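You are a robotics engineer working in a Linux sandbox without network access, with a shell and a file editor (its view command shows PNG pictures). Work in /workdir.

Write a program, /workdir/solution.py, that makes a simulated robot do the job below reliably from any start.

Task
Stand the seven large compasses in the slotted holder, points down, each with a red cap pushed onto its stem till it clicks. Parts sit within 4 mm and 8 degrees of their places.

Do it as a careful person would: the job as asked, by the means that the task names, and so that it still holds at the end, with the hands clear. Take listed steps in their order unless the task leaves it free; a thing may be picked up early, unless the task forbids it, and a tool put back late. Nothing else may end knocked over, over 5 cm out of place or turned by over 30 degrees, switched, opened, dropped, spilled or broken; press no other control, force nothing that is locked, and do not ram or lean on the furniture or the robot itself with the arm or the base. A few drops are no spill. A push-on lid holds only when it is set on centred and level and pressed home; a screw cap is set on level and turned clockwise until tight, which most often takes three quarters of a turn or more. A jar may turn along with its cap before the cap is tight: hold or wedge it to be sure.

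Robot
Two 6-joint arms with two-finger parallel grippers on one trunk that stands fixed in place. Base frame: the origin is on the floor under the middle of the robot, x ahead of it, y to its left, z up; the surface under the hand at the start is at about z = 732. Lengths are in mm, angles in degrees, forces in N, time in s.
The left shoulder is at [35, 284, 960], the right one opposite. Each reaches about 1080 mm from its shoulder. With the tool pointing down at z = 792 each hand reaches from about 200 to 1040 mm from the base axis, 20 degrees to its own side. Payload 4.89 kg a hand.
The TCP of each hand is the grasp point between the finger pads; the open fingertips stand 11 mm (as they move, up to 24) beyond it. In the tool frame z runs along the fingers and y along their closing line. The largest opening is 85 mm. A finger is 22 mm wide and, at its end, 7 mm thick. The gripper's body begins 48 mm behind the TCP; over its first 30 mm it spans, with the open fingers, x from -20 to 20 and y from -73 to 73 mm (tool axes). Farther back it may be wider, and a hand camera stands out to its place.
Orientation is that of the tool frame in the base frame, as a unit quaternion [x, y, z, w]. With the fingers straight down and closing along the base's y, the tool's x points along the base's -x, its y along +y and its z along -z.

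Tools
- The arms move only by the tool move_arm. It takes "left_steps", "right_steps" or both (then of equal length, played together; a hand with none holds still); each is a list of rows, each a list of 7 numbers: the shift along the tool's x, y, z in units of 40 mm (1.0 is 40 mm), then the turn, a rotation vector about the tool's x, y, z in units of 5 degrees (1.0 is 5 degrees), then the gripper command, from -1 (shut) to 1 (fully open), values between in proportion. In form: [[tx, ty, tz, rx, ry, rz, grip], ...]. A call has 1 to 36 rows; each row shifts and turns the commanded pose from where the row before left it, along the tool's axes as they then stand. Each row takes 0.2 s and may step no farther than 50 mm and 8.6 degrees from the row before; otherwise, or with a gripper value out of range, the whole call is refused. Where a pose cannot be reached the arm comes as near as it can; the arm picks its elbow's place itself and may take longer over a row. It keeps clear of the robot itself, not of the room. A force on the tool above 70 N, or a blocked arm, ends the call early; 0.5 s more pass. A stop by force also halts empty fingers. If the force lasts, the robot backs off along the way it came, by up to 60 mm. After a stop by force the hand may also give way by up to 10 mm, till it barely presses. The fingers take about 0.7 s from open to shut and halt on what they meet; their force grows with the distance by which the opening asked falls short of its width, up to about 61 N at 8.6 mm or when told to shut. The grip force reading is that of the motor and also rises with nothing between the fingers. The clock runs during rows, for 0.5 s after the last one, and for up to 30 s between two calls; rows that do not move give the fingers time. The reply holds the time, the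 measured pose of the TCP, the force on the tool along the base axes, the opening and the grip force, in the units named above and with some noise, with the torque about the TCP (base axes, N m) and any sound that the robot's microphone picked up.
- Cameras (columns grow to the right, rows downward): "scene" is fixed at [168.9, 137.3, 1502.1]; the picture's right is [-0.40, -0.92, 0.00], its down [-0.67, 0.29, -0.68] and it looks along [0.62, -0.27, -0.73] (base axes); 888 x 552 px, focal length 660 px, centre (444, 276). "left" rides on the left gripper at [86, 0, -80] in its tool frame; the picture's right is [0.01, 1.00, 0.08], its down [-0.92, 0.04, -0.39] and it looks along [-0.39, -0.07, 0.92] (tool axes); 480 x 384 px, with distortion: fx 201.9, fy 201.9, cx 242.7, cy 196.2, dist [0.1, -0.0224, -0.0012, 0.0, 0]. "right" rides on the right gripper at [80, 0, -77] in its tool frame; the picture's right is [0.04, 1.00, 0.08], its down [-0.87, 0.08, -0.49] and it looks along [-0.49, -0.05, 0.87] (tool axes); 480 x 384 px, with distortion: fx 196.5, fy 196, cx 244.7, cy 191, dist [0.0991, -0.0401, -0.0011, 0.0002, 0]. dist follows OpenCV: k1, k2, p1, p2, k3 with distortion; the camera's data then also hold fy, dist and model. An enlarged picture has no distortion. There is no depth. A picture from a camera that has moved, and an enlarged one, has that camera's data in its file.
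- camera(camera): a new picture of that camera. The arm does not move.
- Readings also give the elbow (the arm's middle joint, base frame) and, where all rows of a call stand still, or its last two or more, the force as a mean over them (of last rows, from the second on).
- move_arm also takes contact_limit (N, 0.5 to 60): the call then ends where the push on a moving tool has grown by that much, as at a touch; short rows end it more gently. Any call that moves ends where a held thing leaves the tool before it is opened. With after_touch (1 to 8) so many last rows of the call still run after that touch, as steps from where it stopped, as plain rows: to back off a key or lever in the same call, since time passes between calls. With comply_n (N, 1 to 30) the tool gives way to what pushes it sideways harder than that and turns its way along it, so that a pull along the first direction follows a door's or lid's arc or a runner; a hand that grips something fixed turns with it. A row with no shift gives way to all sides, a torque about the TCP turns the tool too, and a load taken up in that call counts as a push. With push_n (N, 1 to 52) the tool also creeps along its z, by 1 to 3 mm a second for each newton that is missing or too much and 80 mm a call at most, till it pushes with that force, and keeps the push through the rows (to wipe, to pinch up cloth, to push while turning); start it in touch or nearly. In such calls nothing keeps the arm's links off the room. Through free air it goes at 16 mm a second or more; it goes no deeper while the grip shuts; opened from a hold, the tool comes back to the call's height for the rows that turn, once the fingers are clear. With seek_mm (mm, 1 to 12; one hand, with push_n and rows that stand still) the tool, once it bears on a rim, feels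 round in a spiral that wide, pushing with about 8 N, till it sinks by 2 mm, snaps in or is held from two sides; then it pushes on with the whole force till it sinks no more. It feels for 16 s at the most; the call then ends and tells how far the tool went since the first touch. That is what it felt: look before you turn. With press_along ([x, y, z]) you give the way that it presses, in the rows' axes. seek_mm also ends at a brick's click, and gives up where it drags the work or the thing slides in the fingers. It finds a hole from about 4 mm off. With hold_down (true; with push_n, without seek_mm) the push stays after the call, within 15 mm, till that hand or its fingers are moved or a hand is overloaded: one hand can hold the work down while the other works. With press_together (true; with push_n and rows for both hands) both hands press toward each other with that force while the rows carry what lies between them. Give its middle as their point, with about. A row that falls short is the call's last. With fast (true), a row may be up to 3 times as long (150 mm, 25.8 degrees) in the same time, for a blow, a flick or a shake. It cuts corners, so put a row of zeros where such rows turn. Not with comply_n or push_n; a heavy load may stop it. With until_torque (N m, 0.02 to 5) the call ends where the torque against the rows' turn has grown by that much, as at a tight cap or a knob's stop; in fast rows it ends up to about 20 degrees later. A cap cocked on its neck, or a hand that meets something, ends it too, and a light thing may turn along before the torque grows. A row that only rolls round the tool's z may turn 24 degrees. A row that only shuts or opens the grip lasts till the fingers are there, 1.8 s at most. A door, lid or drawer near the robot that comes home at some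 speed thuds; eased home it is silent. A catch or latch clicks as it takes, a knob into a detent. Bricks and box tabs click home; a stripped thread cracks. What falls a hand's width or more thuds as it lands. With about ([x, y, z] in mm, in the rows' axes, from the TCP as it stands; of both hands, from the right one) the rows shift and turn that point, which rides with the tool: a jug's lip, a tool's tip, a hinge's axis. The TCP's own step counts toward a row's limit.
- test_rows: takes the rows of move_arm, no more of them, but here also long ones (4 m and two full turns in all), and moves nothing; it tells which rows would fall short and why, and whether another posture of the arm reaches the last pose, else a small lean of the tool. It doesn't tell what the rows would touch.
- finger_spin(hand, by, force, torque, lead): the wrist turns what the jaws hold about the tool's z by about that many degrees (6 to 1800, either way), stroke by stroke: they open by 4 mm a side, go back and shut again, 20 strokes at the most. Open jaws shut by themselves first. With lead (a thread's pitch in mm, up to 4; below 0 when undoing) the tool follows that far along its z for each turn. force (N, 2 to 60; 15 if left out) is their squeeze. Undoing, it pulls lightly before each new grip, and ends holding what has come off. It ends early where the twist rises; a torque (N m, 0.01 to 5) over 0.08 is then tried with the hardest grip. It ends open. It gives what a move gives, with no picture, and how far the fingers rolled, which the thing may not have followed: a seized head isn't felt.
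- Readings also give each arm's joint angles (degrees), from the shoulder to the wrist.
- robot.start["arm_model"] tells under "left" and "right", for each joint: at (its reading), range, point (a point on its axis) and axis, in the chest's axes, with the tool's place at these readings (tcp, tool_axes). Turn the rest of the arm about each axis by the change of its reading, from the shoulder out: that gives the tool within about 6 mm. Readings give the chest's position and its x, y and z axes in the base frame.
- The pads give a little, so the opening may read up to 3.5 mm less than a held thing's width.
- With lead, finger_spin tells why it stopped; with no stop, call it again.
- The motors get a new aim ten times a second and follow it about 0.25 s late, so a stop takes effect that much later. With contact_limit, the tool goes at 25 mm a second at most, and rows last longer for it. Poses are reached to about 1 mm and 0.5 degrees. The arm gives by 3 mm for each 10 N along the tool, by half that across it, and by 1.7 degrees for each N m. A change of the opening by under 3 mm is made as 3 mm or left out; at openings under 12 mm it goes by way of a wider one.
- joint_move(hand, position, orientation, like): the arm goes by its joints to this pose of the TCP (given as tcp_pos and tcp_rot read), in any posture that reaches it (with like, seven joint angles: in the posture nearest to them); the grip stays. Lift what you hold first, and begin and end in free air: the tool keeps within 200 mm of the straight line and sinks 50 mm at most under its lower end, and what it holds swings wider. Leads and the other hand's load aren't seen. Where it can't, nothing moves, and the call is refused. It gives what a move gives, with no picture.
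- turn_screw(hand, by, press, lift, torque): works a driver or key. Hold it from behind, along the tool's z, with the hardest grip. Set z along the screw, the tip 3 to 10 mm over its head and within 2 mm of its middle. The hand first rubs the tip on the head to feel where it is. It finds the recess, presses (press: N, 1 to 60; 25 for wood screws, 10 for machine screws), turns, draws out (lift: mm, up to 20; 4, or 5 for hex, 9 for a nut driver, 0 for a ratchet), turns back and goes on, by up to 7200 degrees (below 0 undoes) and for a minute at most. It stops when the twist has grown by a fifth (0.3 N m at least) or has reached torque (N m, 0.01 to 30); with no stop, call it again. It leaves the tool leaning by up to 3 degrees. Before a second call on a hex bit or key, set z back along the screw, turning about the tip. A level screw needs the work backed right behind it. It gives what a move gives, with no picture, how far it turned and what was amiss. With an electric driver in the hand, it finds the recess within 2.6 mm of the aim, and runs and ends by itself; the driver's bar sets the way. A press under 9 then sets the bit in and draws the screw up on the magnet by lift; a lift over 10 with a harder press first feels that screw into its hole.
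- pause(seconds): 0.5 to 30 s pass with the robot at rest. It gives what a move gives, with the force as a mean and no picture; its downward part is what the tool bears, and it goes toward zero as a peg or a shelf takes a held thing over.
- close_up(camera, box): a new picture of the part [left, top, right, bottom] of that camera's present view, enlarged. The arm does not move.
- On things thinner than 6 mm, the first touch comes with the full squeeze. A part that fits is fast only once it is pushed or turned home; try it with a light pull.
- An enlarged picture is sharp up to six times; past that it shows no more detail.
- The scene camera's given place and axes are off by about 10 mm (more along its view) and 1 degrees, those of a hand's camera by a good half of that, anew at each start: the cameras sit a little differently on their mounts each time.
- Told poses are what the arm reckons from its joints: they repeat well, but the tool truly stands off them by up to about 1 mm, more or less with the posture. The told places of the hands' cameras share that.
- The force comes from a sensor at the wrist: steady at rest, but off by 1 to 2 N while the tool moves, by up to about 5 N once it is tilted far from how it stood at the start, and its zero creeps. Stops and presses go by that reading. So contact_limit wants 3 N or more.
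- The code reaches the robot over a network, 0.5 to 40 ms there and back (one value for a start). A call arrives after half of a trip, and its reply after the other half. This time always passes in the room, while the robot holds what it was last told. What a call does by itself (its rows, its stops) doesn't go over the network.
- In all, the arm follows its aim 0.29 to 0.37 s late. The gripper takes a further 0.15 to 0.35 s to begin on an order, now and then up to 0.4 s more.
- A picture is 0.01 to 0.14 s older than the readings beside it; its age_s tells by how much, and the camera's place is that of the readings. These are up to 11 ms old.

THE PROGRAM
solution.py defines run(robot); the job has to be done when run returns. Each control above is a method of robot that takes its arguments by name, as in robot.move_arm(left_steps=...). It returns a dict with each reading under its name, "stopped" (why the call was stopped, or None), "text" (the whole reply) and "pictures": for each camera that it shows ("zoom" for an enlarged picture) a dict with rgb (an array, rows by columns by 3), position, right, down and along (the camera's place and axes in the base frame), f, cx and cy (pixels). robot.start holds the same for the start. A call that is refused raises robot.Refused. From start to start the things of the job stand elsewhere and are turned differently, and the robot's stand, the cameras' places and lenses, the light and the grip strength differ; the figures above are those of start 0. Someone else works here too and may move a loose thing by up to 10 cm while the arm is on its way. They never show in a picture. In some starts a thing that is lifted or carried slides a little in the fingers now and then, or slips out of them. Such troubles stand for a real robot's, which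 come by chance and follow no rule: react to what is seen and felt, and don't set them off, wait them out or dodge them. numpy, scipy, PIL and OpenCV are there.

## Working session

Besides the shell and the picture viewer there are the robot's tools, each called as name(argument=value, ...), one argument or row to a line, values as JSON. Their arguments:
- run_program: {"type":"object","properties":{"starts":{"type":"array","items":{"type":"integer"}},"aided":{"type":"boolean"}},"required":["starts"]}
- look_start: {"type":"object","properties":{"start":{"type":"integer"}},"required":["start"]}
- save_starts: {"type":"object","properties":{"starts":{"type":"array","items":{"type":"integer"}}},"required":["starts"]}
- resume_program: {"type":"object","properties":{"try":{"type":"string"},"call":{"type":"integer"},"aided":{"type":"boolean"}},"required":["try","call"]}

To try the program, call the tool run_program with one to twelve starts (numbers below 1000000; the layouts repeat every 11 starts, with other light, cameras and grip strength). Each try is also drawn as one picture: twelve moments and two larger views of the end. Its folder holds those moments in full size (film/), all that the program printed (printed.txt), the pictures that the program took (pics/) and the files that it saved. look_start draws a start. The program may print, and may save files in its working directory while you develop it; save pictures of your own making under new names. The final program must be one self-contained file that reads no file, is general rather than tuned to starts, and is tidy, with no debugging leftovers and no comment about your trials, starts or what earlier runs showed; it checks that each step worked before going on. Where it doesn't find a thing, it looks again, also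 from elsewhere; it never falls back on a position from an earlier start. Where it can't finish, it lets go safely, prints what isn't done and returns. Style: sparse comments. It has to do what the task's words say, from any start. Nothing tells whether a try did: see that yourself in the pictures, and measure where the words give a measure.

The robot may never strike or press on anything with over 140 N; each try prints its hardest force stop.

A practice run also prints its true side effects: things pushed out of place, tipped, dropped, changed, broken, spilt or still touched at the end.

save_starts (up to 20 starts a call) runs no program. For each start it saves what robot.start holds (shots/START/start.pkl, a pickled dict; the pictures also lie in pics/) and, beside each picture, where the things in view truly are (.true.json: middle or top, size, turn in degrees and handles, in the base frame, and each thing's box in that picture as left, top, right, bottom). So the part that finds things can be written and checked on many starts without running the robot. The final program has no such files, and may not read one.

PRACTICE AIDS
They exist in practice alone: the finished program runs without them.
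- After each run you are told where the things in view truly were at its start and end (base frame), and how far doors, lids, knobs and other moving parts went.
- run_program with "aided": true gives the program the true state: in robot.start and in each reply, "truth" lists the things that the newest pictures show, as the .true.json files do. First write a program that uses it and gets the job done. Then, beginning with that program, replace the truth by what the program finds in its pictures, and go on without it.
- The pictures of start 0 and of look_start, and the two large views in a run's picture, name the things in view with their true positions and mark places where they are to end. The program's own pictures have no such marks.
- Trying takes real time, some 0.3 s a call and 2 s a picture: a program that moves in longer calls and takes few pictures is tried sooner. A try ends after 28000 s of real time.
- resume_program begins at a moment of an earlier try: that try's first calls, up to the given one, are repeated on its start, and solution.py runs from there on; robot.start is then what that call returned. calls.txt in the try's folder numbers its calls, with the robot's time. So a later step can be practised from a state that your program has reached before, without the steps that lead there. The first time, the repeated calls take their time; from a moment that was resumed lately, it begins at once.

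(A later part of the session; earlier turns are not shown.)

```bash
cd /workdir && sed -n 1,420p src/f_job.py
```

```text
# ---------------------------------------------------------------- the job

class Setback(Exception):
    """A step did not work out; the job looks again and goes on from what it finds."""


class Job:
    def __init__(self, robot):
        self.robot = robot
        readings = dict(robot.start)
        self.arms = [Arm(robot, name, readings) for name in ("right", "left")]
        self.scene = Eye(robot, "scene")
        self.eyes = [self.scene] + [arm.eye for arm in self.arms]
        self.room = Room()
        self.planner, self.wary = (Planner(self.room, self.arms, margin) for margin in (0, 3))
        self.capped, self.clicked, self.askew, self.squared = np.zeros((4, COUNT), bool)
        self.things, self.overview, self.tried, self.trail = [], [], [], []

    # ---- moving

    def other(self, arm):
        return self.arms[arm is self.arms[0]]

    def checked(self, arm, reply):
        if arm.held and arm.width < 2.5:
            raise Setback("the thing left the fingers")
        if reply["stopped"]:
            raise Setback(reply["stopped"])
        return reply

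    def reach(self, arm, goal, *then):
        """Go to the goal if there is a clear way and the other arm is clear of the poses that follow; tells if it got there."""
        here, other = arm.pose, self.other(arm).balls()
        if any(q is None or ball_gap(arm.balls(q), other) < 45 for q in map(arm.chain.solve, then)):
            return False
        way = self.room.route(arm, goal, other)
        if way is None:
            return False
        self.trail.append((arm, here))
        self.checked(arm, arm.sweep(way, goal))
        off = untwist(inv(arm.pose) @ goal)
        return norm(off[:3]) < 6 and norm(off[3:]) < 3

    def travel(self, arm, goal, *then):
        """Go to the goal; the arms make way for each other, or go back as they came, if they have to."""
        moves = [(a, T) for a in (self.other(arm), arm) for T in a.parks] + self.trail[:-7:-1]
        while not self.reach(arm, goal, *then):
            made = next((move for move in moves if self.reach(*move)), None)
            if made is None:
                raise Setback("no clear way")
            moves = [move for move in moves if move is not made]

    def correct(self, arm, goal):
        """Go straight to a pose near by."""
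        if not self.planner.rate(arm, [goal], arm.span):
            raise Setback("the place can't be reached with this hold")
        self.checked(arm, arm.line(goal, 5, 2.5))

    def vantage(self, arm, places, target, sights=None):
        """Take the camera to the first of the places that it can reach and that has a clear sight; tells if it did."""
        avoid = self.other(arm).balls()
        sights = np.reshape(target if sights is None else sights, (-1, 3))
        for place in places:
            if norm(place - arm.chain.base) > 1150 or any(s(place, sights).any() for s in self.room.screens(sights[0])):
                continue
            for T, q in arm.aims(place, target)[:5]:
                if self.room.gap(arm, q, arm.span) > TRAVEL_GAP and ball_gap(arm.balls(q), avoid) > 50:
                    if self.reach(arm, T):
                        return True
        return False

    # ---- looking

    def screens(self, eye, target=np.zeros(3)):
        return [s for arm in self.arms for s in arm.screens(eye)] + self.room.screens(target)

    def wide(self, eye):
        view = eye.wide()
        view.screens = self.screens(view.eye)
        return view

    def close_ups(self, points, margin, eyes=None, sights=None):
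        """Enlarged pictures of the points from those cameras that now have a good part of the sights in view."""
        views = []
        sights = np.reshape(points if sights is None else sights, (-1, 3))
        for eye in eyes or self.eyes:
            preview = eye.preview()
            preview.screens = self.screens(preview.eye, sights[0])
            if np.mean(preview.sees(sights, 6) & ~preview.hidden(sights)) > 0.4 and preview.scale(sights[0]) > 0.25:
                views.append(eye.zoom(points, margin))
                views[-1].screens = preview.screens
        return views

    def tour(self, arm, stops):
        views = []
        for place, target, yaw in stops:
            z = unit(target - place)
            T = frame(place, z, np.cross(heading(yaw), z)) @ turn(EX, -12) @ inv(arm.eye.bracket)
            if self.reach(arm, T):
                views.append(self.wide(arm.eye))
        self.travel(arm, arm.home)
        return views + [self.wide(arm.eye)]

    def look_round(self, attempt=0):
        """Wide pictures from all cameras; each attempt takes them from other places."""
        random = np.random.default_rng(attempt)
        views = []
        for arm in self.arms:
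            side = np.array([1, np.sign(arm.chain.base[1]), 1])
            ground = self.room.table * UP
            views += self.tour(arm, [(side * place + ground + min(attempt, 1) * random.uniform(-60, 60, 3) * [1, 1, 0.3],
                                      side * [*target, 0] + ground, side[1] * yaw) for place, target, yaw in TOUR])
        return views + [self.wide(self.scene)]

    def get_bearings(self):
        for arm in self.arms:
            self.checked(arm, arm.shift(max(0, arm.home[2, 3] - arm.pose[2, 3]) * UP))
        self.travel(self.arms[1], self.arms[1].home)
        views = []
        for attempt in range(3):
            views += self.look_round(attempt)
            for eye in self.eyes:
                balance(eye, [v for v in views if v.camera is eye], TABLE_GUESS)
            table, tracks = calibrate(views, TABLE_GUESS)
            if table is None:
                continue
            score, holder = find_holder(views, table)
            log("cal", table, len(tracks), score, [untwist(e.mount) for e in self.eyes])
            if score < 0.02:
                continue
            front = np.mean([t[0][2] for _, t in tracks], 0) - holder[:3, 3]
            holder = holder @ turn(UP, 180 * (front @ holder[:3, 1] < 0))
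            leaflet = find_leaflet(views, holder)
            self.room.furnish(holder, leaflet)
            holder = self.measure_holder()
            if holder is not None:
                self.room.furnish(holder, leaflet)
                for view in views:
                    view.screens.append(self.room.scenery.hide)
                self.overview = views
                log("holder", holder[:3, 3], holder[:3, 0], holder[2, 3] - table)
                return True
            self.room.__init__()
        return False

    def face(self, point, rise, distance):
        """Take the nearer hand's camera in front of that point of the holder; gives that camera."""
        arm = min(self.arms, key=lambda a: norm(point - a.chain.base))
        ways = [self.room.holder[:3, :3] @ heading(90 + a, rise) for a in (0, 30, -30, 60, -60)]
        self.vantage(arm, [point + way * distance for way in ways], point)
        return arm.eye

    def measure_holder(self):
        holder = self.room.holder
        slots = apply(holder, np.outer(SLOT_X, EX) + UP)
        views = [v for half in (slots[:3], slots[-3:]) for v in self.close_ups(half, 16, [self.scene])]
        for half in (slots[:3], slots[-3:]):
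            views += self.close_ups(half, 16, [self.face(half[1], 55, 230)])
        for view in views:
            view.screens.remove(self.room.scenery.hide)
        for reach in (5, 2):
            holder, shares = fit(SLOTS, holder, views, [5, 5, 5, 0.01, 0.01, 2], reach)
        log("holder fit", shares, [v.shift for v in views])
        return holder if np.sum(shares > 0.6) >= 2 else None

    def guesses(self, kind, middle, tilted=False):
        yaws = range(0, 360 if kind is COMPASSES or tilted else 180, 15 if tilted or kind is CAPS else 6)
        pitches = (-60, -30, -12, 12, 30, 60, 85) if kind is COMPASSES else (25, 55, 90)
        rolls = (0, 45, 90, 135) if kind is COMPASSES else (0,)
        return [lying(kind, middle, *angles) for angles in itertools.product(yaws, *((pitches, rolls) if tilted else ()))]

    def settle(self, kind, T, views, rise=4.0):
        """Fit a loose thing, tilting it only if that fits clearly better; gives its pose (or None) and how well it fits."""
        fits = []
        for tilt in (0.5, 12):
            for view in views:
                view.shift = np.zeros(3)
            if kind is COMPASSES:
                found, shares = fit_compass(T, views, [4, 4, 4, tilt, 5, 2 * tilt])
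            else:
                found, shares = fit(CAP, T, views, [4, max(rise, tilt / 3), 4, tilt, 15, 0.01])
            shares = shares[~np.isnan(shares)]
            log("  settle", kind.name, found[:3, 3], found[:3, 2], shares)
            fits.append((found, shares.mean() if len(shares) else 0, [view.shift for view in views]))
            if fits[0][1] > 0.9:
                break
        found, share, shifts = fits[-1] if fits[-1][1] > fits[0][1] + 0.08 else fits[0]
        for view, shift in zip(views, shifts):
            view.shift = shift
        return (found, share) if share > 0.55 else (None, 0)

    def loose(self, kind):
        return [t for t in self.things if t.kind is kind]

    def take_stock(self, kind, wanted):
        """Find that many loose things of that kind: patches on which the wide views agree, then close-ups of each."""
        self.things = [t for t in self.things if t.kind is not kind]
        for point in agreed_spots(self.overview, kind.tone, self.room) if wanted else ():
            known = self.loose(kind)
            if len(known) < wanted and all(norm(t.middle - point) > (20 if kind is COMPASSES else 8) for t in known):
                self.identify(kind, point, 14 if kind is COMPASSES else 8)
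        log("stock", kind.name, [t.middle.round() for t in self.loose(kind)])

    def identify(self, kind, point, radius):
        """Note the thing that lies within that radius of the point, if close-ups show one."""
        thing = None
        margin = radius + (60 if kind is COMPASSES else 17)
        sights = point + 4 * UP
        views = self.close_ups(point, margin, sights=sights)
        for arm in sorted(self.arms, key=lambda a: norm(point - a.chain.base)) * 2:
            if len(views) >= 2 and max(angle(views[0].eye - point, v.eye - point) for v in views) > 20:
                break
            places = [point + heading(a, e) * 260 for e in (65, 45) for a in range(0, 360, 45)]
            places = [p for p in places if all(angle(p - point, v.eye - point) > 25 for v in views)]
            if self.vantage(arm, sorted(places, key=lambda p: norm(p - arm.pose[:3, 3])), point, sights):
                views += self.close_ups(point, margin, [arm.eye], sights)
        taken = [t.pose for t in self.loose(kind)]
        best = 0
        for tilted in (False, True) if views else ():
            T, scores = locate(kind.shape, self.guesses(kind, point, tilted), views, radius, [15, 15, 8], taken)
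            T, share = self.settle(kind, T, views) if scores.max() > 0.55 else (None, 0)
            if share > best + 0.05:
                thing, best = Thing(kind, T, views), share
            if best > 0.75:
                break
        if thing and all(norm(t.middle - thing.middle) > 7 for t in self.loose(kind)):
            self.things.append(thing)

    def refresh(self, thing):
        """Look at the thing again with all cameras; a Setback if it is no longer about where it was."""
        kind = thing.kind
        sights = np.array([thing.ends[0], thing.middle]) + 5 * UP
        views = self.close_ups([thing.ends[0], 2 * thing.middle - thing.ends[0]], 18, sights=sights)
        taken = [t.pose for t in self.loose(kind) if t is not thing]
        T, scores = locate(kind.shape, [thing.pose], views, 5, [5, 5, 0.3], taken) if views else (None, np.zeros(1))
        views = [view for view, score in zip(views, scores) if score > 0.5]
        T = self.settle(kind, T, views, 0.4)[0] if scores.max() > 0.55 else None
        if T is None:
            raise Setback(f"the {kind.name} is no longer where it was")
        thing.pose, thing.views = T, views

    def inspect(self, slot):
        """Note whether a compass stands in the slot, whether it is square with it, and whether it wears a cap."""
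        seat = self.room.seat(slot)
        views = self.close_ups(apply(seat, np.outer([-55, -35, -10, 10], UP)), 12)
        if not views:
            return
        head, scores = locate(HEAD[2:], [seat], views, 6, [4, 4, 4])
        head, shares = fit(HEAD[2:], head, views, [3, 3, 3, 3, 3, 6])
        self.room.filled[slot] = np.any((scores > 0.55) & (shares > 0.45))
        self.askew[slot] = self.room.filled[slot] and abs(untwist(inv(seat) @ head)[5]) > (7 if self.squared[slot] else 4)
        log("  inspect", slot, [v.camera.name[0] for v in views], scores, shares, untwist(inv(seat) @ head), "true", true_yaw(self, slot))
        T, scores = locate(CAP, [head @ pose(p=[0, 0, CAPS.rest + z]) for z in range(0, 19, 3)], views, 2, [1, 1, 1])
        T, shares = fit(CAP, T, views, [1, 1, 3, 2, 2, 0.01])
        self.capped[slot] = self.room.filled[slot] and np.any((scores > 0.55) & (shares > 0.45))
        self.clicked[slot] &= self.capped[slot] and T[2, 3] - head[2, 3] < CAPS.rest + 2.5
        log("    cap", scores, shares, untwist(inv(head) @ T), self.room.filled[slot], self.capped[slot], self.clicked[slot])
        keep(views, [(HEAD[2:], head), (CAP, T)])

    def inspect_holder(self):
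        for slots in np.array_split(np.arange(COUNT), 2):
            self.face(self.room.seat(slots[1])[:3, 3], 25, 280)
            for slot in slots:
                self.inspect(slot)

    # ---- handling

    def relief(self, thing):
        return Relief(thing, [t for t in self.things if t is not thing], self.room.table)

    def grasps(self, thing, styles):
        """Grasps of those styles, the best first; those like one that was tried on it in vain cost more."""
        grasps = self.wary.grasps(thing, self.relief(thing), styles)
        for place, tool in self.tried:
            for grasp in grasps if norm(place - thing.middle) < 6 else ():
                grasp.cost += 3 + 8 * np.exp(-(norm(untwist(inv(tool) @ grasp.tool)[3:]) / 18) ** 2)
        return sorted(grasps, key=lambda g: g.cost)

    def take(self, thing, grasp, lift=14.0):
        """Pick the thing up; False if, seen from close by, it wants another grasp."""
        arm, kind = grasp.arm, thing.kind
        self.tried.append((thing.middle, grasp.tool))
        arm.jaws(grasp.opening)
        self.travel(arm, grasp.ready, grasp.tool)
        self.refresh(thing)
        again = self.planner.grasps(thing, self.relief(thing), [grasp.style], [arm])
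        if not again or norm(untwist(inv(grasp.tool) @ again[0].tool)[3:]) > 20:
            return False
        grasp = again[0]
        if grasp.opening != arm.opening:
            arm.jaws(grasp.opening)
        offset = -next((v.shift for v in thing.views if v.camera is arm.eye), np.zeros(3))
        sight = unit(thing.middle - arm.eye.preview().eye)
        offset -= sight * (sight @ offset)
        tool = moved(grasp.tool, offset)
        above = moved(tool, -(grasp.depth + 9) * grasp.inward)
        arm.exit = [grasp.ready]
        self.checked(arm, arm.line(above, 10))
        arm.exit = [above, grasp.ready]
        feel = 3.0 if kind is CAPS and grasp.depth < 6 else 0.0
        near, free = moved(tool, -4 * grasp.inward), arm.force
        reply = arm.follow(straight(above, near, 2, 2) + straight(near, moved(tool, feel * grasp.inward), 0.7, 2), contact_limit=3.5)
        depth = grasp.depth + (arm.pose[:3, 3] - tool[:3, 3]) @ grasp.inward
        log("take", kind.name, arm.name, grasp.style, grasp.opening, "depth", grasp.depth, depth, bool(reply["stopped"]), arm.force, offset)
        if depth < grasp.depth - 5:
            raise Setback("the fingers met something")
        if reply["stopped"] and (arm.force - free)[2] > 1.5:
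            arm.nudge(UP)
        arm.jaws(0)
        hold = inv(moved(arm.pose, -offset)) @ thing.pose
        hold[1, 3] = 0
        if grasp.style[2] is None:
            hold = swung(hold, -kind.sag * norm(thing.pose[:2, 2]))
        low, high = (6, 24) if kind is CAPS and grasp.style[2] is not None else (kind.width - 2.2, kind.width + 1.6)
        log("  width", arm.width, arm.force)
        if not low < arm.width < high:
            arm.jaws(grasp.opening)
            raise Setback(f"the fingers missed the {kind.name}")
        arm.held = Held(kind, hold, arm.pose)
        self.things = [t for t in self.things if t is not thing]
        lifted = moved(arm.pose, lift * UP)
        arm.exit = [lifted, moved(lifted, -30 * tool[:3, 2])]
        self.withdraw(arm)
        if kind is COMPASSES:
            self.glance(arm)
        return True

    def withdraw(self, arm):
        """Back out of a tight place by the way that was noted for it."""
        way, arm.exit = [arm.pose] + arm.exit, []
        if len(way) > 1:
            self.checked(arm, arm.follow(through(way, 6, 4)))

    def release(self, arm):
        arm.held = None
        arm.jaws(arm.span + 12)
        arm.exit = [moved(arm.pose, -22 * arm.pose[:3, 2] + 12 * UP)]
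        self.withdraw(arm)

    def find_held(self, arm, views, refine, witnesses=1):
        """The held thing's pose; if the views don't show it as it was held, it is sought as it may have slid."""
        kind = arm.held.kind
        for swings, radius in (((0,), 6), (sorted(range(-70, 71, 5), key=abs), 12)) if views else ():
            guesses = [arm.pose @ swung(arm.held.pose, a) for a in swings]
            T, scores = locate(kind.shape, guesses, views, radius, [radius / 2] * 3, doubts=np.abs(swings) / 1000)
            T, shares = refine(T)
            log("  held", [v.camera.name[0] for v in views], scores, shares, untwist(inv(arm.pose @ arm.held.pose) @ T))
            if np.sum(shares > 0.6) >= min(witnesses, len(views)):
                return T
            keep(views, [(kind.solid, T)])
        raise Setback(f"the {kind.name} in the fingers does not show clearly")

    def glance(self, arm):
        """See whether a compass has swung in the fingers."""
        side = np.sign(arm.held.pose[0, 2])
        points = apply(arm.pose, [(0, 0, 20), (-60 * side, 0, 30), (0, 0, 85)])
        eyes = [eye for eye in self.eyes if (eye is arm.eye) == (side < 0)]
        views = self.close_ups(points, 16, eyes, apply(arm.pose @ arm.held.pose, -35 * UP))
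        if views:
            hold = inv(arm.pose) @ self.find_held(arm, views, lambda T: fit(HEAD, T, views, [2, 2, 4, 6, 4, 8]))
            if angle(hold[:3, 2], arm.held.pose[:3, 2]) > 5:
                arm.held.pose = hold

    def put_down(self, arm):
        """Lay what the hand holds on a bare part of the table, where it can be taken well; else where it came from."""
        held = arm.held
        spots = bare_spots(self.overview, self.room, self.things)
        tools = itertools.chain(itertools.islice(self.wary.layings(arm, spots, self.wanting(held.kind)), 12), [held.source])
        self.reach(self.other(arm), self.other(arm).home)
        tool = next((T for T in tools if self.reach(arm, moved(T, 42 * UP))), None)
        if tool is None:
            raise Setback(f"no place to lay the {held.kind.name}")
        arm.exit = [arm.pose]
        arm.follow(straight(arm.pose, moved(tool, 5 * UP), 3, 2) + straight(moved(tool, 5 * UP), moved(tool, -2 * UP), 0.7, 2),
                   contact_limit=3.5)
        point = Thing(held.kind, arm.pose @ held.pose).middle
        log("put down", point, arm.pose[2, 3] - tool[2, 3], tool is held.source)
        self.release(arm)
        self.identify(held.kind, point, 25)

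    def posts(self, arm, sights):
        """Tool poses, each with its camera's place and the arm's spheres, from which the sights can be watched."""
        target = sights.mean(0)
        found = [(arm.pose, arm.eye.preview().eye, arm.balls())] if arm.eye.preview().sees(sights, 30).all() else []
        for a, e, distance in itertools.product((*range(0, 60, 8), *range(60, 121, 15), *range(124, 181, 8)), (0, 12, 28), (240, 330, 440)):
            place = target + self.room.holder[:3, :3] @ heading(a, e) * distance
            for T, q in arm.aims(place, target)[:5] if norm(place - arm.chain.base) < 1150 else ():
                if arm.eye.preview(T).sees(sights, 30).all() and self.room.gap(arm, q, arm.span) > TRAVEL_GAP:
                    found.append((T, place, arm.balls(q)))
                    break
        return found

    def bring(self, arm, kind, hold, slot):
        """Carry the thing to just over its place, with the free hand's camera watching from the side.

        Gives the thing's pose when it is home.
        """
        watcher, top = self.other(arm), self.room.seat(slot)[:3, 3]
        sights = top + np.outer((-HEAD_LENGTH + 1, -20, 50, 75) if kind is COMPASSES else (-24, -2, 11, 13), UP)
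        others = self.room.standing(top).hide
        if watcher.opening < OPEN:
            watcher.jaws(OPEN)
        posts = [post for post in self.posts(watcher, sights) if kind is COMPASSES or not others(post[1], 2 * sights - post[1]).any()]
        plans = []
        for cost, _, home in self.planner.seatings(arm, kind, hold, slot):
            tool = home @ inv(hold)
            near = moved(tool, (kind.hover - kind.rest) * UP)
            swept = np.vstack([arm.balls(arm.chain.solve(T)) for T in (tool, near)])
            screens = arm.screens(np.zeros(3), near, round(kind.width)) + [others]
            front = top + 3 * unit(flat(tool[:3, 2])) + np.outer(range(12, 31, 2), UP)
            lines = [unit(top - arm.eye.preview(near).eye) * (2 if kind is CAPS else 0.3)]
            scene = self.scene.preview().eye
            if not any(s(scene, sights).any() for s in screens):
                lines.append(0.5 * unit(top - scene))
            plans.append((cost + min(uncertainty(lines), 50), home, None))
            for T, place, balls in posts:
                if not any(s(place, sights).any() for s in screens) and ball_gap(balls, swept) > 50:
                    line = unit(top - place) * 250 * norm(flat(top - place)) / norm(top - place) ** 2
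```

```bash
cd /workdir && sed -n 420,760p src/f_job.py
```

```text
                    line = unit(top - place) * 250 * norm(flat(top - place)) / norm(top - place) ** 2
                    covered = np.mean(np.any([s(place, front) for s in screens], 0))
                    moves = norm(T[:3, 3] - watcher.pose[:3, 3]) > 1
                    plans.append((cost + uncertainty([*lines, line]) + 3 * covered + moves, home, T))
        if not plans:
            raise Setback("the place can't be reached with this hold")
        plans.sort(key=lambda plan: plan[0])
        home = plans[0][1]
        self.travel(arm, moved(home, (kind.hover - kind.rest) * UP) @ inv(hold), home @ inv(hold))
        for cost, _, T in [plan for plan in plans if plan[1] is home][:8]:
            if T is None or norm(T[:3, 3] - watcher.pose[:3, 3]) < 1 or self.reach(watcher, T):
                break
        log("bring", cost, plans[0][0], len(posts), len(plans), watcher.eye.preview().eye - top, arm.pose[:3, 2])
        return home

    # ---- compasses

    def sight_compass(self, arm, slot):
        """Correct the hold of the compass over its slot, from all cameras, each checked against the slots it sees."""
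        mouth = apply(self.room.holder, [SLOT_X[slot], 0, 1])
        line = apply(arm.pose @ arm.held.pose, np.outer([-20, -50, -90, -140], UP))
        views = self.close_ups([*line, mouth], 14, [e for e in self.eyes if e is not arm.eye])
        for view in views:
            if fit(SLOTS, self.room.holder, [view], [0.01] * 6)[1][0] > 0.5:
                view.slack = 0.05
            else:
                view.shift = np.zeros(3)
        views += self.close_ups(line, 14, [arm.eye], line[:2])
        T = self.find_held(arm, views, lambda T: fit_compass(T, views, [3, 3, 3, 5, 5, 5]), 2)
        spin = untwist(inv(arm.pose @ arm.held.pose) @ T)[5]
        arm.held.pose = inv(arm.pose) @ T @ turn(UP, -spin / 2)  # its turn about the stem shows least well

    def stand(self, arm, slot):
        """Put the held compass into the slot."""
        home = self.bring(arm, COMPASSES, arm.held.pose, slot)
        entry = COMPASS_LENGTH - HEAD_LENGTH

        def at(height):
            return moved(home, height * UP) @ inv(arm.held.pose)

        for attempt in range(8):
            self.sight_compass(arm, slot)
            off = inv(moved(home, COMPASSES.hover * UP)) @ arm.pose @ arm.held.pose
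            log("  off", apply(off, -145 * UP)[:2], untwist(off))
            if max(norm(apply(off, -145 * UP)[:2]), norm(untwist(off)[3:] * [1, 1, 0.6])) < 1.5 + 0.2 * attempt:
                arm.exit = [at(COMPASSES.hover)]
                self.checked(arm, arm.line(at(entry + 3), 5, 2))
                way = straight(at(entry + 3), at(entry - 25), 1.2, 2), straight(at(entry - 25), at(5), 4, 2) + straight(at(5), at(-2), 0.8, 2)
                for poses in way:
                    if arm.follow(poses, contact_limit=3.5 + 0.2 * attempt)["stopped"]:
                        break
                height = arm.pose[2, 3] - at(0)[2, 3]
                log("  down", height, arm.force)
                if height < 3.5 or arm.width < 2.5:
                    self.room.filled[slot] = True
                    self.release(arm)
                    return self.inspect(slot)
            self.correct(arm, at(COMPASSES.hover))
            arm.exit = []
        raise Setback("the compass does not go into its slot")

    # ---- caps

    def read_mouth(self, cap):
        """Turn the cap's pose so that its mouth is toward -z, if its last pictures tell which end is open."""
        for view in cap.views:
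            T, (share,) = fit(CAP, cap.pose, [view], [1, 1, 1, 1, 1, 0.01], 1.5)
            end, facing, hole = mouth_evidence(T, view)
            if share > 0.7 and (hole > 0.25 and facing > 0.3 or hole < 0.06 and facing > 0.55):
                cap.mouth -= end * (2 if hole > 0.25 else -1)
        if cap.mouth < 0:
            cap.pose, cap.mouth = cap.pose @ turn(EX, 180), -cap.mouth
        return cap.mouth > 0

    def find_mouth(self, cap):
        """Look into the cap's ends from ever other places till it is clear which of them is open; tells if it is."""
        tried = []
        for arm in sorted(self.arms, key=lambda a: norm(cap.middle - a.chain.base)) * 2:
            if cap.mouth or self.read_mouth(cap):
                return True
            ways = [heading(a, e) for a in range(0, 360, 15) for e in (35, 45, 55, 75)]
            ways = [w for w in ways if abs(w @ cap.pose[:3, 2]) > 0.5 and all(angle(w, t) > 25 for t in tried)]
            places = [cap.middle + w * d for w in ways for d in (200, 270, 340)]
            eye = arm.eye.preview().eye
            places.sort(key=lambda p: norm(p - eye) + norm(p - cap.middle) - 2500 * min(0.75, abs(unit(p - cap.middle) @ cap.pose[:3, 2])))
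            if self.vantage(arm, places, cap.middle, cap.ends + 2 * UP):
                tried.append(arm.eye.preview().eye - cap.middle)
                self.refresh(cap)
        return self.read_mouth(cap)

    def sight_cap(self, arm, slot):
        """Correct the hold of the cap over its stem, from cameras that are each first set on that stem."""
        arm.held.pose, stem = gripped(arm.held.pose), self.room.seat(slot)
        T = arm.pose @ arm.held.pose
        sights = [*apply(stem, np.outer([-14, -3], UP)), mouth(T)]
        views = self.close_ups([apply(stem, -34 * UP), apply(T, 5 * UP)], 10, sights=sights)
        views = [view for view in views if anchor(HEAD, stem, view, 7)]
        if views:
            stem, _ = fit(HEAD, stem, views, [0.01, 0.01, 0.01, 1, 1, 4], 1.5)
            stem, shares = fit(HEAD[:2], stem, views, [0.01] * 6, 0.7)
            log("  stem", [v.camera.name[0] for v in views], shares, untwist(inv(self.room.seat(slot)) @ stem)[3:], [v.shift for v in views])
            views = [v for v, share in zip(views, shares) if share > 0.5]
        for view in views:
            view.slack = 0.02

        def refine(T):
            T, shares = fit(CAP, T, views, [2, 3, 3, 6, 0.01, 0.01])
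            for own in (v for v in views if v.camera is arm.eye):
                T = T @ pose(p=rim_offset(T, own) * EX)
                T, shares = fit(CAP, T, views, [0.01, 3, 3, 6, 0.01, 0.01], 1.5)
            return T, shares

        arm.held.pose = inv(arm.pose) @ self.find_held(arm, views, refine)
        keep(views, [(HEAD, stem), (CAP, arm.pose @ arm.held.pose)])

    def hook(self, arm, slot, aside):
        """Hang the tilted cap's rim over the stem, draw the stem to the end of its play and right the cap; tells if it went on."""
        top, R = self.room.seat(slot)[:3, 3], upright(arm.pose @ arm.held.pose)[:3, :3]
        hold = arm.held.pose
        from_mouth = pose(p=CAP_LENGTH / 2 * UP) @ inv(hold)

        def at(out, z=-2, tilt=HOOK_TILT):
            across = np.cross(UP, way)
            return pose(turn(across, tilt)[:3, :3] @ R, top + out * way + aside * across + z * UP) @ from_mouth

        for way in np.array([-EY, EX, -EX, EY]) @ self.room.holder[:3, :3].T:
            rating = self.planner.rate(arm, [at(2), at(4 - HOOK_REACH), at(0, -4, 0)], arm.span)
            if rating and not np.delete(rating[1] & self.room.filled, slot).any():
                break
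        else:
            raise Setback("no room to tilt the cap")
        self.checked(arm, arm.line(at(2, 2), 4, 4))
        free, out, play = arm.force, -6.5, abs(way @ self.room.holder[:3, :3]) @ STEM_PLAY
        arm.exit = [at(0, 10, 0)]
        self.checked(arm, arm.steer([arm.pose, at(2), at(out)]))
        while out > -HOOK_REACH and (arm.force - free) @ way < HOOK_FORCE and (top - mouth(arm.pose @ hold)) @ way < play:
            self.checked(arm, arm.steer([at(out), at(out - 1.5)]))
            out -= 1.5
        log("  drag", way @ self.room.holder[:3, :3], aside, out, (mouth(arm.pose @ hold) - top) @ self.room.holder[:3, :3], arm.force - free)
        self.checked(arm, arm.steer([at(out), at(out + 3, -3, 5), at(0, -4, 0)]))
        log("  hook", (mouth(arm.pose @ hold) - top) @ self.room.holder[:3, :3], arm.force - free)
        return self.press(arm, slot, hold, free)

    def press(self, arm, slot, hold, free):
        """Push the cap down till it clicks, then ease off; tells if it is on the stem.

        Only the last few millimetres take force, so a cap that goes on resisting higher up has missed the stem.
        """
        top, stuck = self.room.seat(slot)[2, 3], 0
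        for _ in range(30):
            height, force = mouth(arm.pose @ hold)[2] - top, (arm.force - free)[2]
            on = self.capped[slot] or self.clicked[slot] or height < -12
            stuck += force > 7 and not on
            self.clicked[slot] |= self.capped[slot] and force > PRESS_FORCE
            if self.clicked[slot] or force > PRESS_FORCE or height < -23 or stuck > 2 * (height < -2.5):
                break
            reply = self.checked(arm, arm.nudge(-np.clip((PRESS_FORCE + 5 - force) / 7, 1, 3 if on or force < 7 else 2) * UP))
            self.clicked[slot] = "snap" in reply["text"]
            log("   press", height, arm.force - free, arm.width)
        while (arm.force - free)[2] > 4:
            self.checked(arm, arm.nudge(max(1, (arm.force - free)[2] / 5) * UP))
        return on

    def cap_on(self, arm, slot):
        """Push the held cap onto the stem in that slot."""
        self.bring(arm, CAPS, arm.held.pose, slot)
        hover = self.room.seat(slot)[:3, 3] + CAPS.hover * UP
        asides, holds = itertools.cycle((0, 0.9, -0.9, 0, 1.8, -1.8)), []
        for _ in range(12):
            self.sight_cap(arm, slot)
            T = arm.pose @ arm.held.pose
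            log("  off", T[:3, 3] - hover, angle(T[:3, 2], UP))
            if holds and norm((mouth(arm.held.pose) - mouth(holds[0]))[::2]) > 3.5:
                raise Setback("the cap has shifted in the fingers")
            if norm(T[:3, 3] - hover) < 3 and angle(T[:3, 2], UP) < 4:
                holds.append(arm.held.pose)
                if self.hook(arm, slot, next(asides)):
                    self.capped[slot] = True
                    self.release(arm)
                    return self.inspect(slot)
                self.withdraw(arm)
            else:
                self.correct(arm, pose(upright(T)[:3, :3], hover) @ inv(arm.held.pose))
        raise Setback("the cap does not go onto its stem")

    def press_home(self, slot):
        """Press a cap that has not clicked from above, with the shut fingers."""
        ways = [(seating[0] + (90 - lean) / 20, arm, hold) for lean in (90, 65, 45) for hold in [under_fingers(lean)]
                for arm in self.arms for seating in self.planner.seatings(arm, CAPS, hold, slot)[:1]]
        if not ways:
            raise Setback("a cap can't be reached to press it home")
        _, arm, hold = min(ways, key=lambda way: way[0])
        arm.jaws(0)
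        self.bring(arm, CAPS, hold, slot)
        arm.exit = [arm.pose]
        self.press(arm, slot, hold, arm.force)
        self.withdraw(arm)
        self.inspect(slot)

    def square_up(self, slot):
        """Turn a compass square with its slot, by pinching the flat faces of its head from above."""
        opening, ways = 28, []
        for arm, yaw, lean in itertools.product(self.arms, (0, 180), range(-24, 25, 8)):
            head = self.room.seat(slot) @ pose(p=-42 * UP) @ turn(UP, yaw) @ turn(EY, 180 + lean)
            tool, above = (head @ pose(p=(out - fingertip(12)) * UP) for out in (5, -60))
            rating = self.planner.rate(arm, [tool, above], opening)
            if rating and not np.delete(rating[1], slot).any():
                ways.append((rating[0] + abs(lean) / 10, arm, tool, above))
        if not ways:
            raise Setback("a compass can't be reached to turn it square")
        _, arm, tool, above = min(ways, key=lambda way: way[0])
        arm.jaws(opening)
        self.travel(arm, above, tool)
        arm.exit = [above]
        self.checked(arm, arm.line(tool, 3, contact_limit=4))
        arm.jaws(9)
        log("square", slot, arm.name, arm.width, arm.force)
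        arm.jaws(opening)
        self.squared[slot] = True
        self.withdraw(arm)

    # ---- the whole

    def wanting(self, kind):
        """The slots that are ready for a thing of that kind."""
        return np.flatnonzero(~self.room.filled if kind is COMPASSES else self.room.filled & ~self.capped)

    def steps(self, thing):
        """The ways to fit the thing; if there is no straight one, those by way of a better place on the table."""
        kind, slots = thing.kind, self.wanting(thing.kind)
        grasps = self.grasps(thing, kind.fitting) if kind is COMPASSES or self.find_mouth(thing) else []
        handy = [slot for slot in slots if kind is CAPS or self.wary.handy(slot)]
        return self.wary.fittings(thing, [g for g in grasps[:24] if g.cost < 20], slots) or [
            Step(thing, grasp, slot, grasp.cost + 10, indices(grasp.crowded), False)
            for grasp in self.grasps(thing, kind.moving + kind.fitting)[:40] for slot in handy]

    def pass_on(self, slots):
        """Move a standing compass, which can be taken from any side, on to one of the slots; tells if there was a way."""
        filled = self.room.filled
        for source in filter(self.wary.handy, np.flatnonzero(filled & ~self.capped) if slots else ()):
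            compass, filled[source] = Thing(COMPASSES, self.room.seat(source)), False
            grasps = [g for g in self.grasps(compass, COMPASSES.fitting)
                      if self.wary.seatings(g.arm, COMPASSES, inv(g.tool) @ compass.pose, source)]
            step, filled[source] = first_step(self.wary.fittings(compass, grasps, slots)), True
            if step:
                log("PASS", source, step.slot, step.grasp.arm.name, step.grasp.style, step.cost)
                step.grasp.arm.jaws(step.grasp.opening)
                self.travel(step.grasp.arm, step.grasp.ready, moved(step.grasp.tool, COMPASSES.hover * UP))
                filled[source] = False
                if not self.take(compass, step.grasp, COMPASSES.hover):
                    raise Setback("no room for the fingers")
                self.stand(step.grasp.arm, step.slot)
                return True
        return False

    def fit_one(self, kind):
        """Bring a thing of that kind to its place, or nearer to it; tells if there was a way to try."""
        steps = [step for thing in self.loose(kind) for step in self.steps(thing)]
        unserved = set(self.wanting(kind)) - {step.slot for step in steps}
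        if kind is COMPASSES and self.pass_on([slot for slot in unserved if not self.wary.handy(slot)]):
            return True
        step = first_step(steps)
        if step is None:
            return False
        arm = step.grasp.arm
        log("PLAN" if step.direct else "MOVE", step.thing.middle, arm.name, step.grasp.style, step.grasp.cost, step.cost, "slot", step.slot)
        if self.take(step.thing, step.grasp):
            if step.direct:
                slots = [s for s in (step.slot, *self.wanting(kind)) if self.planner.seatings(arm, kind, arm.held.pose, s)]
                (self.stand if kind is COMPASSES else self.cap_on)(arm, slots[0] if slots else step.slot)
                self.tried.pop()
            else:
                self.put_down(arm)
        return True

    def progress(self):
        return self.room.filled.sum() + self.capped.sum() + self.clicked.sum()

    def work(self, idle):
        """Go on step by step till all caps are on or several steps in a row have brought nothing.

        The caps wait for the last compass, unless that has been sought in vain for some rounds.
        """
        filled, history = self.room.filled, []
        self.take_stock(COMPASSES, np.sum(~filled))
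        self.take_stock(CAPS, np.sum(~self.capped))
        while not self.clicked.all() and history.count(self.progress()) < 4:
            history.append(self.progress())
            self.room.litter = LITTER_HEIGHT - 10 * filled.all()
            if np.any(self.capped & ~self.clicked):
                self.press_home(np.argmax(self.capped & ~self.clicked))
            elif not (self.fit_one(COMPASSES) or (filled.all() or idle > 2) and self.fit_one(CAPS)):
                raise Setback("no part is found that can be taken")

    def clear_hands(self):
        for arm in self.arms:
            if arm.held and arm.width < 2.5:
                arm.held = None
            self.withdraw(arm)
        for arm in sorted(self.arms, key=lambda a: a.held is not None):
            if arm.held:
                self.put_down(arm)
            self.travel(arm, arm.home)
            arm.jaws(OPEN)

    def run(self):
        if not self.get_bearings():
            return print("Not done: the holder was not found; nothing was touched.")
        best, idle, trouble = 0, 0, "the last steps brought no progress"
        for attempt in itertools.count():
            try:
                if attempt:
                    self.clear_hands()
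                    self.inspect_holder()
                    self.clear_hands()
                if np.all(self.clicked & ~self.askew) or idle > PATIENCE:
                    break
                if self.clicked.all():
                    for slot in np.flatnonzero(self.askew):
                        self.square_up(slot)
                else:
                    self.overview = self.look_round(idle) if attempt else self.overview
                    self.work(idle)
            except (Setback, self.robot.Refused) as setback:
                trouble = setback
                log("SETBACK", setback, [f.name for f in traceback.extract_tb(setback.__traceback__)])
                if idle > PATIENCE + 2:
                    break
            best, idle = max(best, self.progress()), 0 if self.progress() > best else idle + 1
        if np.all(self.clicked & ~self.askew):
            print("Done: seven compasses stand in the holder, each with its cap clicked on.")
        else:
            print(f"Not done: {np.sum(~self.room.filled)} slots are empty, {np.sum(~self.clicked)} caps are not clicked on "
                  f"and {np.sum(self.askew)} compasses stand askew ({trouble}).")


def run(robot):
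    Job(robot).run()
```

```bash
cd /workdir && cat src/e_plan.py
```

```text
# ---------------------------------------------------------------- things and grasps

@dataclasses.dataclass(frozen=True, eq=False)
class Kind:
    name: str
    tone: str
    shape: list  # what shows by its tone
    solid: list
    balls: np.ndarray
    top: float  # z of the upper end in its own frame
    width: float  # between the fingers
    hover: float  # height of its origin over the seat before it goes in
    rest: float  # the same once it is home
    sag: float  # degrees by which it droops in the fingers
    fitting: list  # grasp styles for fitting it
    moving: list  # and for only moving it


COMPASSES = Kind("compass", "blue", HEAD, HEAD + LEGS,
                 np.vstack([row_of_balls((0, 0, -30), (0, 0, -54), 11, 3), row_of_balls((0, 0, -70), (0, 0, -149), 6, 9)]),
                 top=0.0, width=2 * STEM_RADIUS, hover=COMPASS_LENGTH - HEAD_LENGTH + 12, rest=0.0, sag=3.0,
                 fitting=list(itertools.product((12, 20, 28, 38, 48), range(-36, 37, 9), [None])),
                 moving=list(itertools.product((-36, -24, -12, -6, 0, 12, 30), range(-35, 36, 5), (0, 180))))
CAPS = Kind("cap", "red", CAP, CAP, row_of_balls((0, 0, -6), (0, 0, 6), CAP_RADIUS, 3),
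            top=CAP_LENGTH / 2, width=2 * CAP_RADIUS, hover=CAP_LENGTH / 2 + 10, rest=-7.0, sag=0.0,
            fitting=list(itertools.product((0, 12, 25, 38, 48), range(-36, 37, 12), [None])),
            moving=list(itertools.product((-40, -20, 0, 20, 40), (-25, 0, 25), (0, 90, 180, 270))))


@dataclasses.dataclass(eq=False)
class Thing:
    kind: Kind
    pose: np.ndarray
    views: list = dataclasses.field(default_factory=list)
    mouth: float = 0.0  # how sure it is that a cap's mouth is toward -z

    @property
    def middle(self):
        return apply(self.pose, self.kind.shape[-1][1].mean(0))

    @property
    def ends(self):
        return apply(self.pose, [(0, 0, self.kind.top), (0, 0, self.kind.solid[-1][1][:, 2].min())])


@dataclasses.dataclass(eq=False)
class Held:
    kind: Kind
    pose: np.ndarray  # in the tool frame
    source: np.ndarray  # the tool's pose when it was taken


@dataclasses.dataclass(eq=False)
class Grasp:
    arm: Arm
    tool: np.ndarray
    inward: np.ndarray  # the way along which the fingers come down round the thing
    depth: float  # how far they then reach past its axis
    opening: int
    style: tuple  # lean, roll and swivel
    cost: float
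    crowded: np.ndarray  # slots whose compasses would be in the way

    @property
    def ready(self):
        return moved(self.tool, -14 * self.inward - 30 * self.tool[:3, 2])


@dataclasses.dataclass(eq=False)
class Step:
    thing: Thing
    grasp: Grasp
    slot: int
    cost: float
    crowded: frozenset  # slots that have to be empty still
    direct: bool  # else the thing is first laid on the table and taken anew


def indices(mask):
    return frozenset(np.flatnonzero(mask))


def lying(kind, middle, yaw, pitch=0.0, roll=0.0):
    """A pose with the kind's middle at that point and its axis along yaw and pitch."""
    return frame(middle, heading(yaw, pitch), heading(yaw + 90)) @ turn(UP, roll) @ pose(p=-kind.shape[-1][1].mean(0))


def upright(T):
    """The nearest pose to T whose z axis points up."""
    axis = np.cross(T[:3, 2], UP)
    return pose(turn(unit(axis), angle(T[:3, 2], UP))[:3, :3] @ T[:3, :3], T[:3, 3])


def mouth(cap):
    return apply(cap, -CAP_LENGTH / 2 * UP)


def gripped(hold):
    """A cap's pose in the tool, squared up with the pads: its x axis along their closing line."""
    return frame(hold[:3, 3], hold[:3, 2] * [1, 0, 1], EY)


def swung(hold, degrees):
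    """A pose in the tool, turned about the ends of the pads."""
    pivot = pose(p=(fingertip(6) - 4) * UP)
    return pivot @ turn(EY, degrees) @ inv(pivot) @ hold


def under_fingers(lean):
    """The pose in the tool of a cap on whose top the shut fingers bear, pointing down by that angle."""
    up = -heading(0, lean)
    return frame([7 * (lean < 90), 0, fingertip(0) - 4] - (4 + CAP_LENGTH / 2) * up, up, EY)


class Relief:
    """A height map, a cell to the millimetre, of what lies round the upper end of a thing."""

    REACH = 60

    def __init__(self, thing, others, table):
        n = 2 * self.REACH + 1
        self.corner = thing.ends[0, :2] - self.REACH
        self.height = np.zeros((n, n), np.float32)
        x, y = np.meshgrid(*(self.corner[:, None] + np.arange(n)))
        wood, bare, pegs = np.zeros((3, n, n), bool)
        for view in thing.views:
            grid = np.stack([x, y, np.full(x.shape, table + BOARD_HEIGHT)], -1)
            uv = view.project(grid)
            unseen = ~view.sees(grid) | view.hidden(grid.reshape(-1, 3)).reshape(n, n)
            coloured = (sample(view.tones["red"], uv) > 0.09) | (sample(view.tones["blue"], uv) > 0.07)
            shown = ~unseen & ~ndimage.binary_dilation(coloured)
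            timber = shown & (sample(view.tones["wood"], uv) > 0.075)
            wood, bare = wood | timber, bare | (shown & ~timber)
            if thing.kind is CAPS:
                grey = shown & ~timber
                specks = ndimage.binary_opening(grey, np.ones((2, 2)))
                specks &= ~ndimage.binary_propagation(ndimage.binary_opening(grey, np.ones((7, 7))) | unseen, mask=grey)
                pegs |= specks & (ndimage.uniform_filter(timber * 1.0, 11) > 0.3)
        board = ndimage.binary_closing(ndimage.binary_opening(wood & ~bare, np.ones((3, 3))), np.ones((7, 7)))
        self.height[board] = BOARD_HEIGHT
        self.height[pegs] = PEG_HEIGHT
        if thing.kind is CAPS:
            across, _, along = apply(inv(thing.pose), np.dstack([x, y, np.full(x.shape, thing.middle[2])])).transpose(2, 0, 1)
            sides = [(abs(along) < 7) & (abs(across - out) < 4) for out in (-8, 8)]
            floor = thing.ends[:, 2].min() - CAP_RADIUS * norm(thing.pose[:2, 2])
            raised = floor > table + BOARD_HEIGHT / 2 or all(board[side].sum() > 2 * bare[side].sum() for side in sides)
            table = floor - BOARD_HEIGHT * raised
        for other in others:
            for _, corners in other.kind.solid:
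                points = apply(other.pose, corners)
                mask = np.zeros((n, n), np.uint8)
                cv2.fillConvexPoly(mask, np.int32(np.round(points[hull(points[:, :2]), :2] - self.corner)), 1)
                self.height = np.maximum(self.height, mask * np.float32(points[:, 2].max() - table))
        self.height = cv2.dilate(self.height, np.ones((3, 3))) + table

    def clearance(self, points):
        i, j = np.int32(np.clip(np.round(points[..., :2] - self.corner), 0, 2 * self.REACH)).T
        return (points[..., 2] - self.height[j, i].T).min(-1)


@functools.lru_cache(None)
def finger_skin(opening, width):
    """Points on the ends of the fingers all along their way from that opening to that width."""
    tip = fingertip(opening)
    rim = [(s * (7 + 4 * np.sin(a)), tip - 4 + 4 * np.cos(a)) for s in (-1, 1) for a in np.radians([0, 30, 60, 90])]
    rim += [(x, tip) for x in (-3.5, 0, 3.5)] + [(s * 11, tip - back) for s in (-1, 1) for back in (8, 12, 17, 24, 32)]
    points = [(x, s * y, z) for x, z in rim for s in (-1, 1) for y in np.arange(opening / 2 + 7.5, width / 2, -2.3)]
    points += [(x, s * (opening / 2 + out), tip - back) for x in (-7, 0, 7) for s in (-1, 1)
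               for out, back in ((10.5, 5), (14, 9), (14, 16), (14, 25))]
    return np.array(points)


def grasp_pose(thing, style, opening):
    """The tool's pose with the fingers just level with the thing's axis, and the way in.

    The hand leans toward the upper end, rolls about the thing's axis and swivels about the way in.
    A swivel of None is the grasp for fitting the thing, which keeps to its upper end.
    """
    lean, roll, swivel = style
    axis = thing.pose[:3, 2]
    down = -UP if abs(axis[2]) < 0.95 else EX if thing.kind is CAPS else -thing.pose[:3, 1]
    if thing.kind is COMPASSES and swivel:
        tool, inward = grasp_pose(thing, (lean, roll, 0), opening)
        return tool @ turn(UP, swivel), inward
    if thing.kind is CAPS and swivel is not None:
        at, corner = 0, -7 * np.sign(lean)
    elif lean < 0:
        at, corner = thing.kind.top - 10, 7
    else:
        at, corner = thing.kind.top - np.clip(0.3 * (lean - 20), -6, 6 if thing.kind is COMPASSES else lean / 12), -7
    if swivel is None:
        base = frame(apply(thing.pose, at * UP), down - axis * (axis @ down), -axis) @ turn(EX, roll)
    else:
        base = frame(apply(thing.pose, at * UP), -UP, -axis + 0.01 * EX) @ turn(UP, swivel) @ turn(EX, roll)
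    return base @ pose(p=-4 * UP) @ turn(EY, lean) @ pose(p=[-corner, 0, 4 - fingertip(opening)]), base[:3, 2]


class Planner:
    """Finds grasps and ways of fitting that keep so many millimetres and degrees to spare."""

    def __init__(self, room, arms, margin):
        self.room, self.arms, self.margin = room, arms, margin

    def rate(self, arm, poses, opening, load=None, low=False):
        """The cost of working at these poses and the slots that have to be empty for it; None if it can't be done."""
        cost, crowded = 0.0, np.zeros(COUNT, bool)
        joints = [arm.chain.solve(T) for T in poses]
        if any(q is None for q in joints) or np.ptp(joints, axis=0).max() > 60:
            return None
        for q in joints:
            gap, pegs = self.room.gaps(arm, q, opening, load, low)
            if min(gap, arm.chain.slack(q)) < self.margin:
                return None
            crowded |= pegs < 1 + self.margin
            cost = max(cost, max(0, 1 - gap / 25) * 3 + max(0, 1 - arm.chain.slack(q) / 18) * 5)
        return cost, crowded

    def grasps(self, thing, relief, styles, arms=None):
        kind, found = thing.kind, []
        depths = np.arange(8.0, -2.6, -0.5)
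        for style in styles:
            lean, roll, swivel = style
            across = np.radians(swivel or 0) * (abs(thing.pose[2, 2]) < 0.8)
            if roll and abs(np.sin(across)) > 0.5:
                continue
            width = round(kind.width * abs(np.cos(across)) + CAP_LENGTH * abs(np.sin(across)))
            spare, least = (0.4, 2.0 if swivel is None else 0.5 - 3.1 * abs(np.sin(across))) if kind is CAPS else (1.2, 2.5)
            choices = []
            for opening in (width + 11, max(width + 6, 13)):
                level, inward = grasp_pose(thing, style, opening)
                skin = apply(level, finger_skin(opening, width))
                free = depths[relief.clearance(skin + depths[:, None, None] * inward) >= spare]
                if len(free) and free[0] >= least + self.margin / 6:
                    choices.append((max(0, 6 - free[0]) + (opening < width + 11) * 0.8, free[0], opening, level))
            if not choices:
                continue
            cost, depth, opening, level = min(choices, key=lambda c: c[0])
            cost += abs(lean - (38 if swivel is None else 0)) / 10 + abs(roll) / 12
            for arm in arms or self.arms:
                grasp = Grasp(arm, moved(level, depth * inward), inward, depth, opening, style, cost, None)
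                rating = self.rate(arm, [grasp.tool, grasp.ready], opening, low=True)
                if rating and not (rating[1] & self.room.filled).any():
                    grasp.cost, grasp.crowded = cost + rating[0], rating[1]
                    found.append(grasp)
        return sorted(found, key=lambda g: g.cost)

    def layings(self, arm, spots, slots):
        """Tool poses that lay the held thing level on the bare table, so that it can be taken to one of the slots."""
        kind, hold = arm.held.kind, arm.held.pose
        leans = [frame(np.zeros(3), -UP, -EX) @ turn(EY, a) for a in sorted(range(-50, 51, 2), key=abs)]
        level = min(leans, key=lambda T: max(0.02 + 0.3 * abs(hold[1, 2]), abs((T @ hold)[2, 2])))
        corners = np.vstack([finger_skin(arm.span + 12, arm.span), *(apply(hold, c) for _, c in kind.solid)])
        level = moved(level, -flat(apply(level @ hold, kind.top * UP)) - apply(level, corners)[:, 2].min() * UP)
        roomy = spots[::6, ::6].reshape(-1, 4)
        roomy = sorted(roomy[roomy[:, 3] > 24], key=lambda s: norm(s[:3] - arm.pose[:3, 3]) - 6 * min(s[3], 50))
        for spot, yaw in itertools.product(roomy[:300], sorted(range(-150, 181, 30), key=abs)):
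            T = moved(turn(UP, yaw) @ level, spot[:3])
            thing = Thing(kind, T @ hold)
            cells = (np.linspace(*thing.ends, 9)[:, :2] - spots[0, 0, :2]) / (spots[1, 1, :2] - spots[0, 0, :2])
            rating = ndimage.map_coordinates(spots[..., 3], cells.T, order=1).min() > 22 and self.rate(
                arm, [T, moved(T, 42 * UP)], arm.span + 12, arm.load, low=True)
            if rating and rating[0] < 2 and not (rating[1] & self.room.filled).any():
                thing.pose = lying(kind, flat(thing.middle) + (spot[2] + 5.5) * UP, np.degrees(np.arctan2(*thing.pose[1::-1, 2])))
                grasps = self.grasps(thing, Relief(thing, [], spot[2]), [style for style in kind.fitting if style[1] == 0])
                if any(self.fittings(thing, [g for g in grasps if g.cost < 5], [slot]) for slot in slots):
                    yield T

    def seatings(self, arm, kind, hold, slot, step=12):
        """Ways to fit a thing that sits in the tool as hold, the best first: cost, crowded slots, its pose when home."""
        found = []
        for yaw in (0, 180) if kind is COMPASSES else range(0, 360, step):
            home = self.room.seat(slot) @ turn(UP, yaw) @ pose(p=[0, 0, kind.rest])
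            tool = home @ inv(hold)
            toward = -unit(flat(tool[:3, 2])) @ self.room.holder[:3, 1]
            if toward < 0.2 and tool[2, 2] > -0.9:
                continue
            rating = self.rate(arm, [tool, moved(tool, (kind.hover - kind.rest + 6) * UP)], 20)
            if rating:
                rating[1][slot] = False
                if not (rating[1] & self.room.filled).any():
                    tilted = pose(turn(self.room.holder[:3, 0], HOOK_TILT)[:3, :3] @ home[:3, :3], home[:3, 3] + 15 * UP)
                    cramped = kind is CAPS and not self.rate(arm, [tilted @ inv(hold)], 20)
                    found.append((rating[0] + 1 - toward + 5 * cramped, rating[1], home))
        return sorted(found, key=lambda f: f[0])

    def handy(self, slot):
        """Whether the slot can be filled with a compass that is taken from the bare table."""
        compass = Thing(COMPASSES, lying(COMPASSES, np.zeros(3), 0))
        holds = [swung(inv(grasp_pose(compass, (lean, 0, None), 16)[0]) @ compass.pose, -COMPASSES.sag) for lean in (20, 38, 48)]
        return any(self.seatings(arm, COMPASSES, hold, slot) for arm in self.arms for hold in holds)

    def fittings(self, thing, grasps, slots):
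        """The steps that take the thing straight to one of the slots."""
        steps = []
        for slot in slots:
            found = []
            for grasp in grasps:
                if not any(s.cost <= grasp.cost + 1 and s.crowded <= indices(grasp.crowded) for s in found):
                    hold = swung(inv(grasp.tool) @ thing.pose, -thing.kind.sag * norm(thing.pose[:2, 2]))
                    found += [Step(thing, grasp, slot, grasp.cost + cost, indices(grasp.crowded | crowded), True)
                              for cost, crowded, _ in self.seatings(grasp.arm, thing.kind, hold, slot, 24)[:1]]
            steps += found
        return steps


def first_step(steps):
    """The step that, with those that can still follow it, gets the most things to their slots at the least cost."""
    table = {}
    for step in sorted(steps, key=lambda s: s.cost):
        table.setdefault((step.thing, step.slot), []).append(step)

    @functools.lru_cache(None)
    def best(left, used):
        choices = [(1000 * len(left), None)]
        for (thing, slot), rows in table.items():
            step = thing in left and slot not in used and next((s for s in rows if not s.crowded & used), None)
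            if step:
                choices.append((step.cost * (1 + len(left) / 100) + best(left - {thing}, used | {slot})[0], step))
        return min(choices, key=lambda c: c[0])

    return best(frozenset(step.thing for step in steps), frozenset())[1]
```

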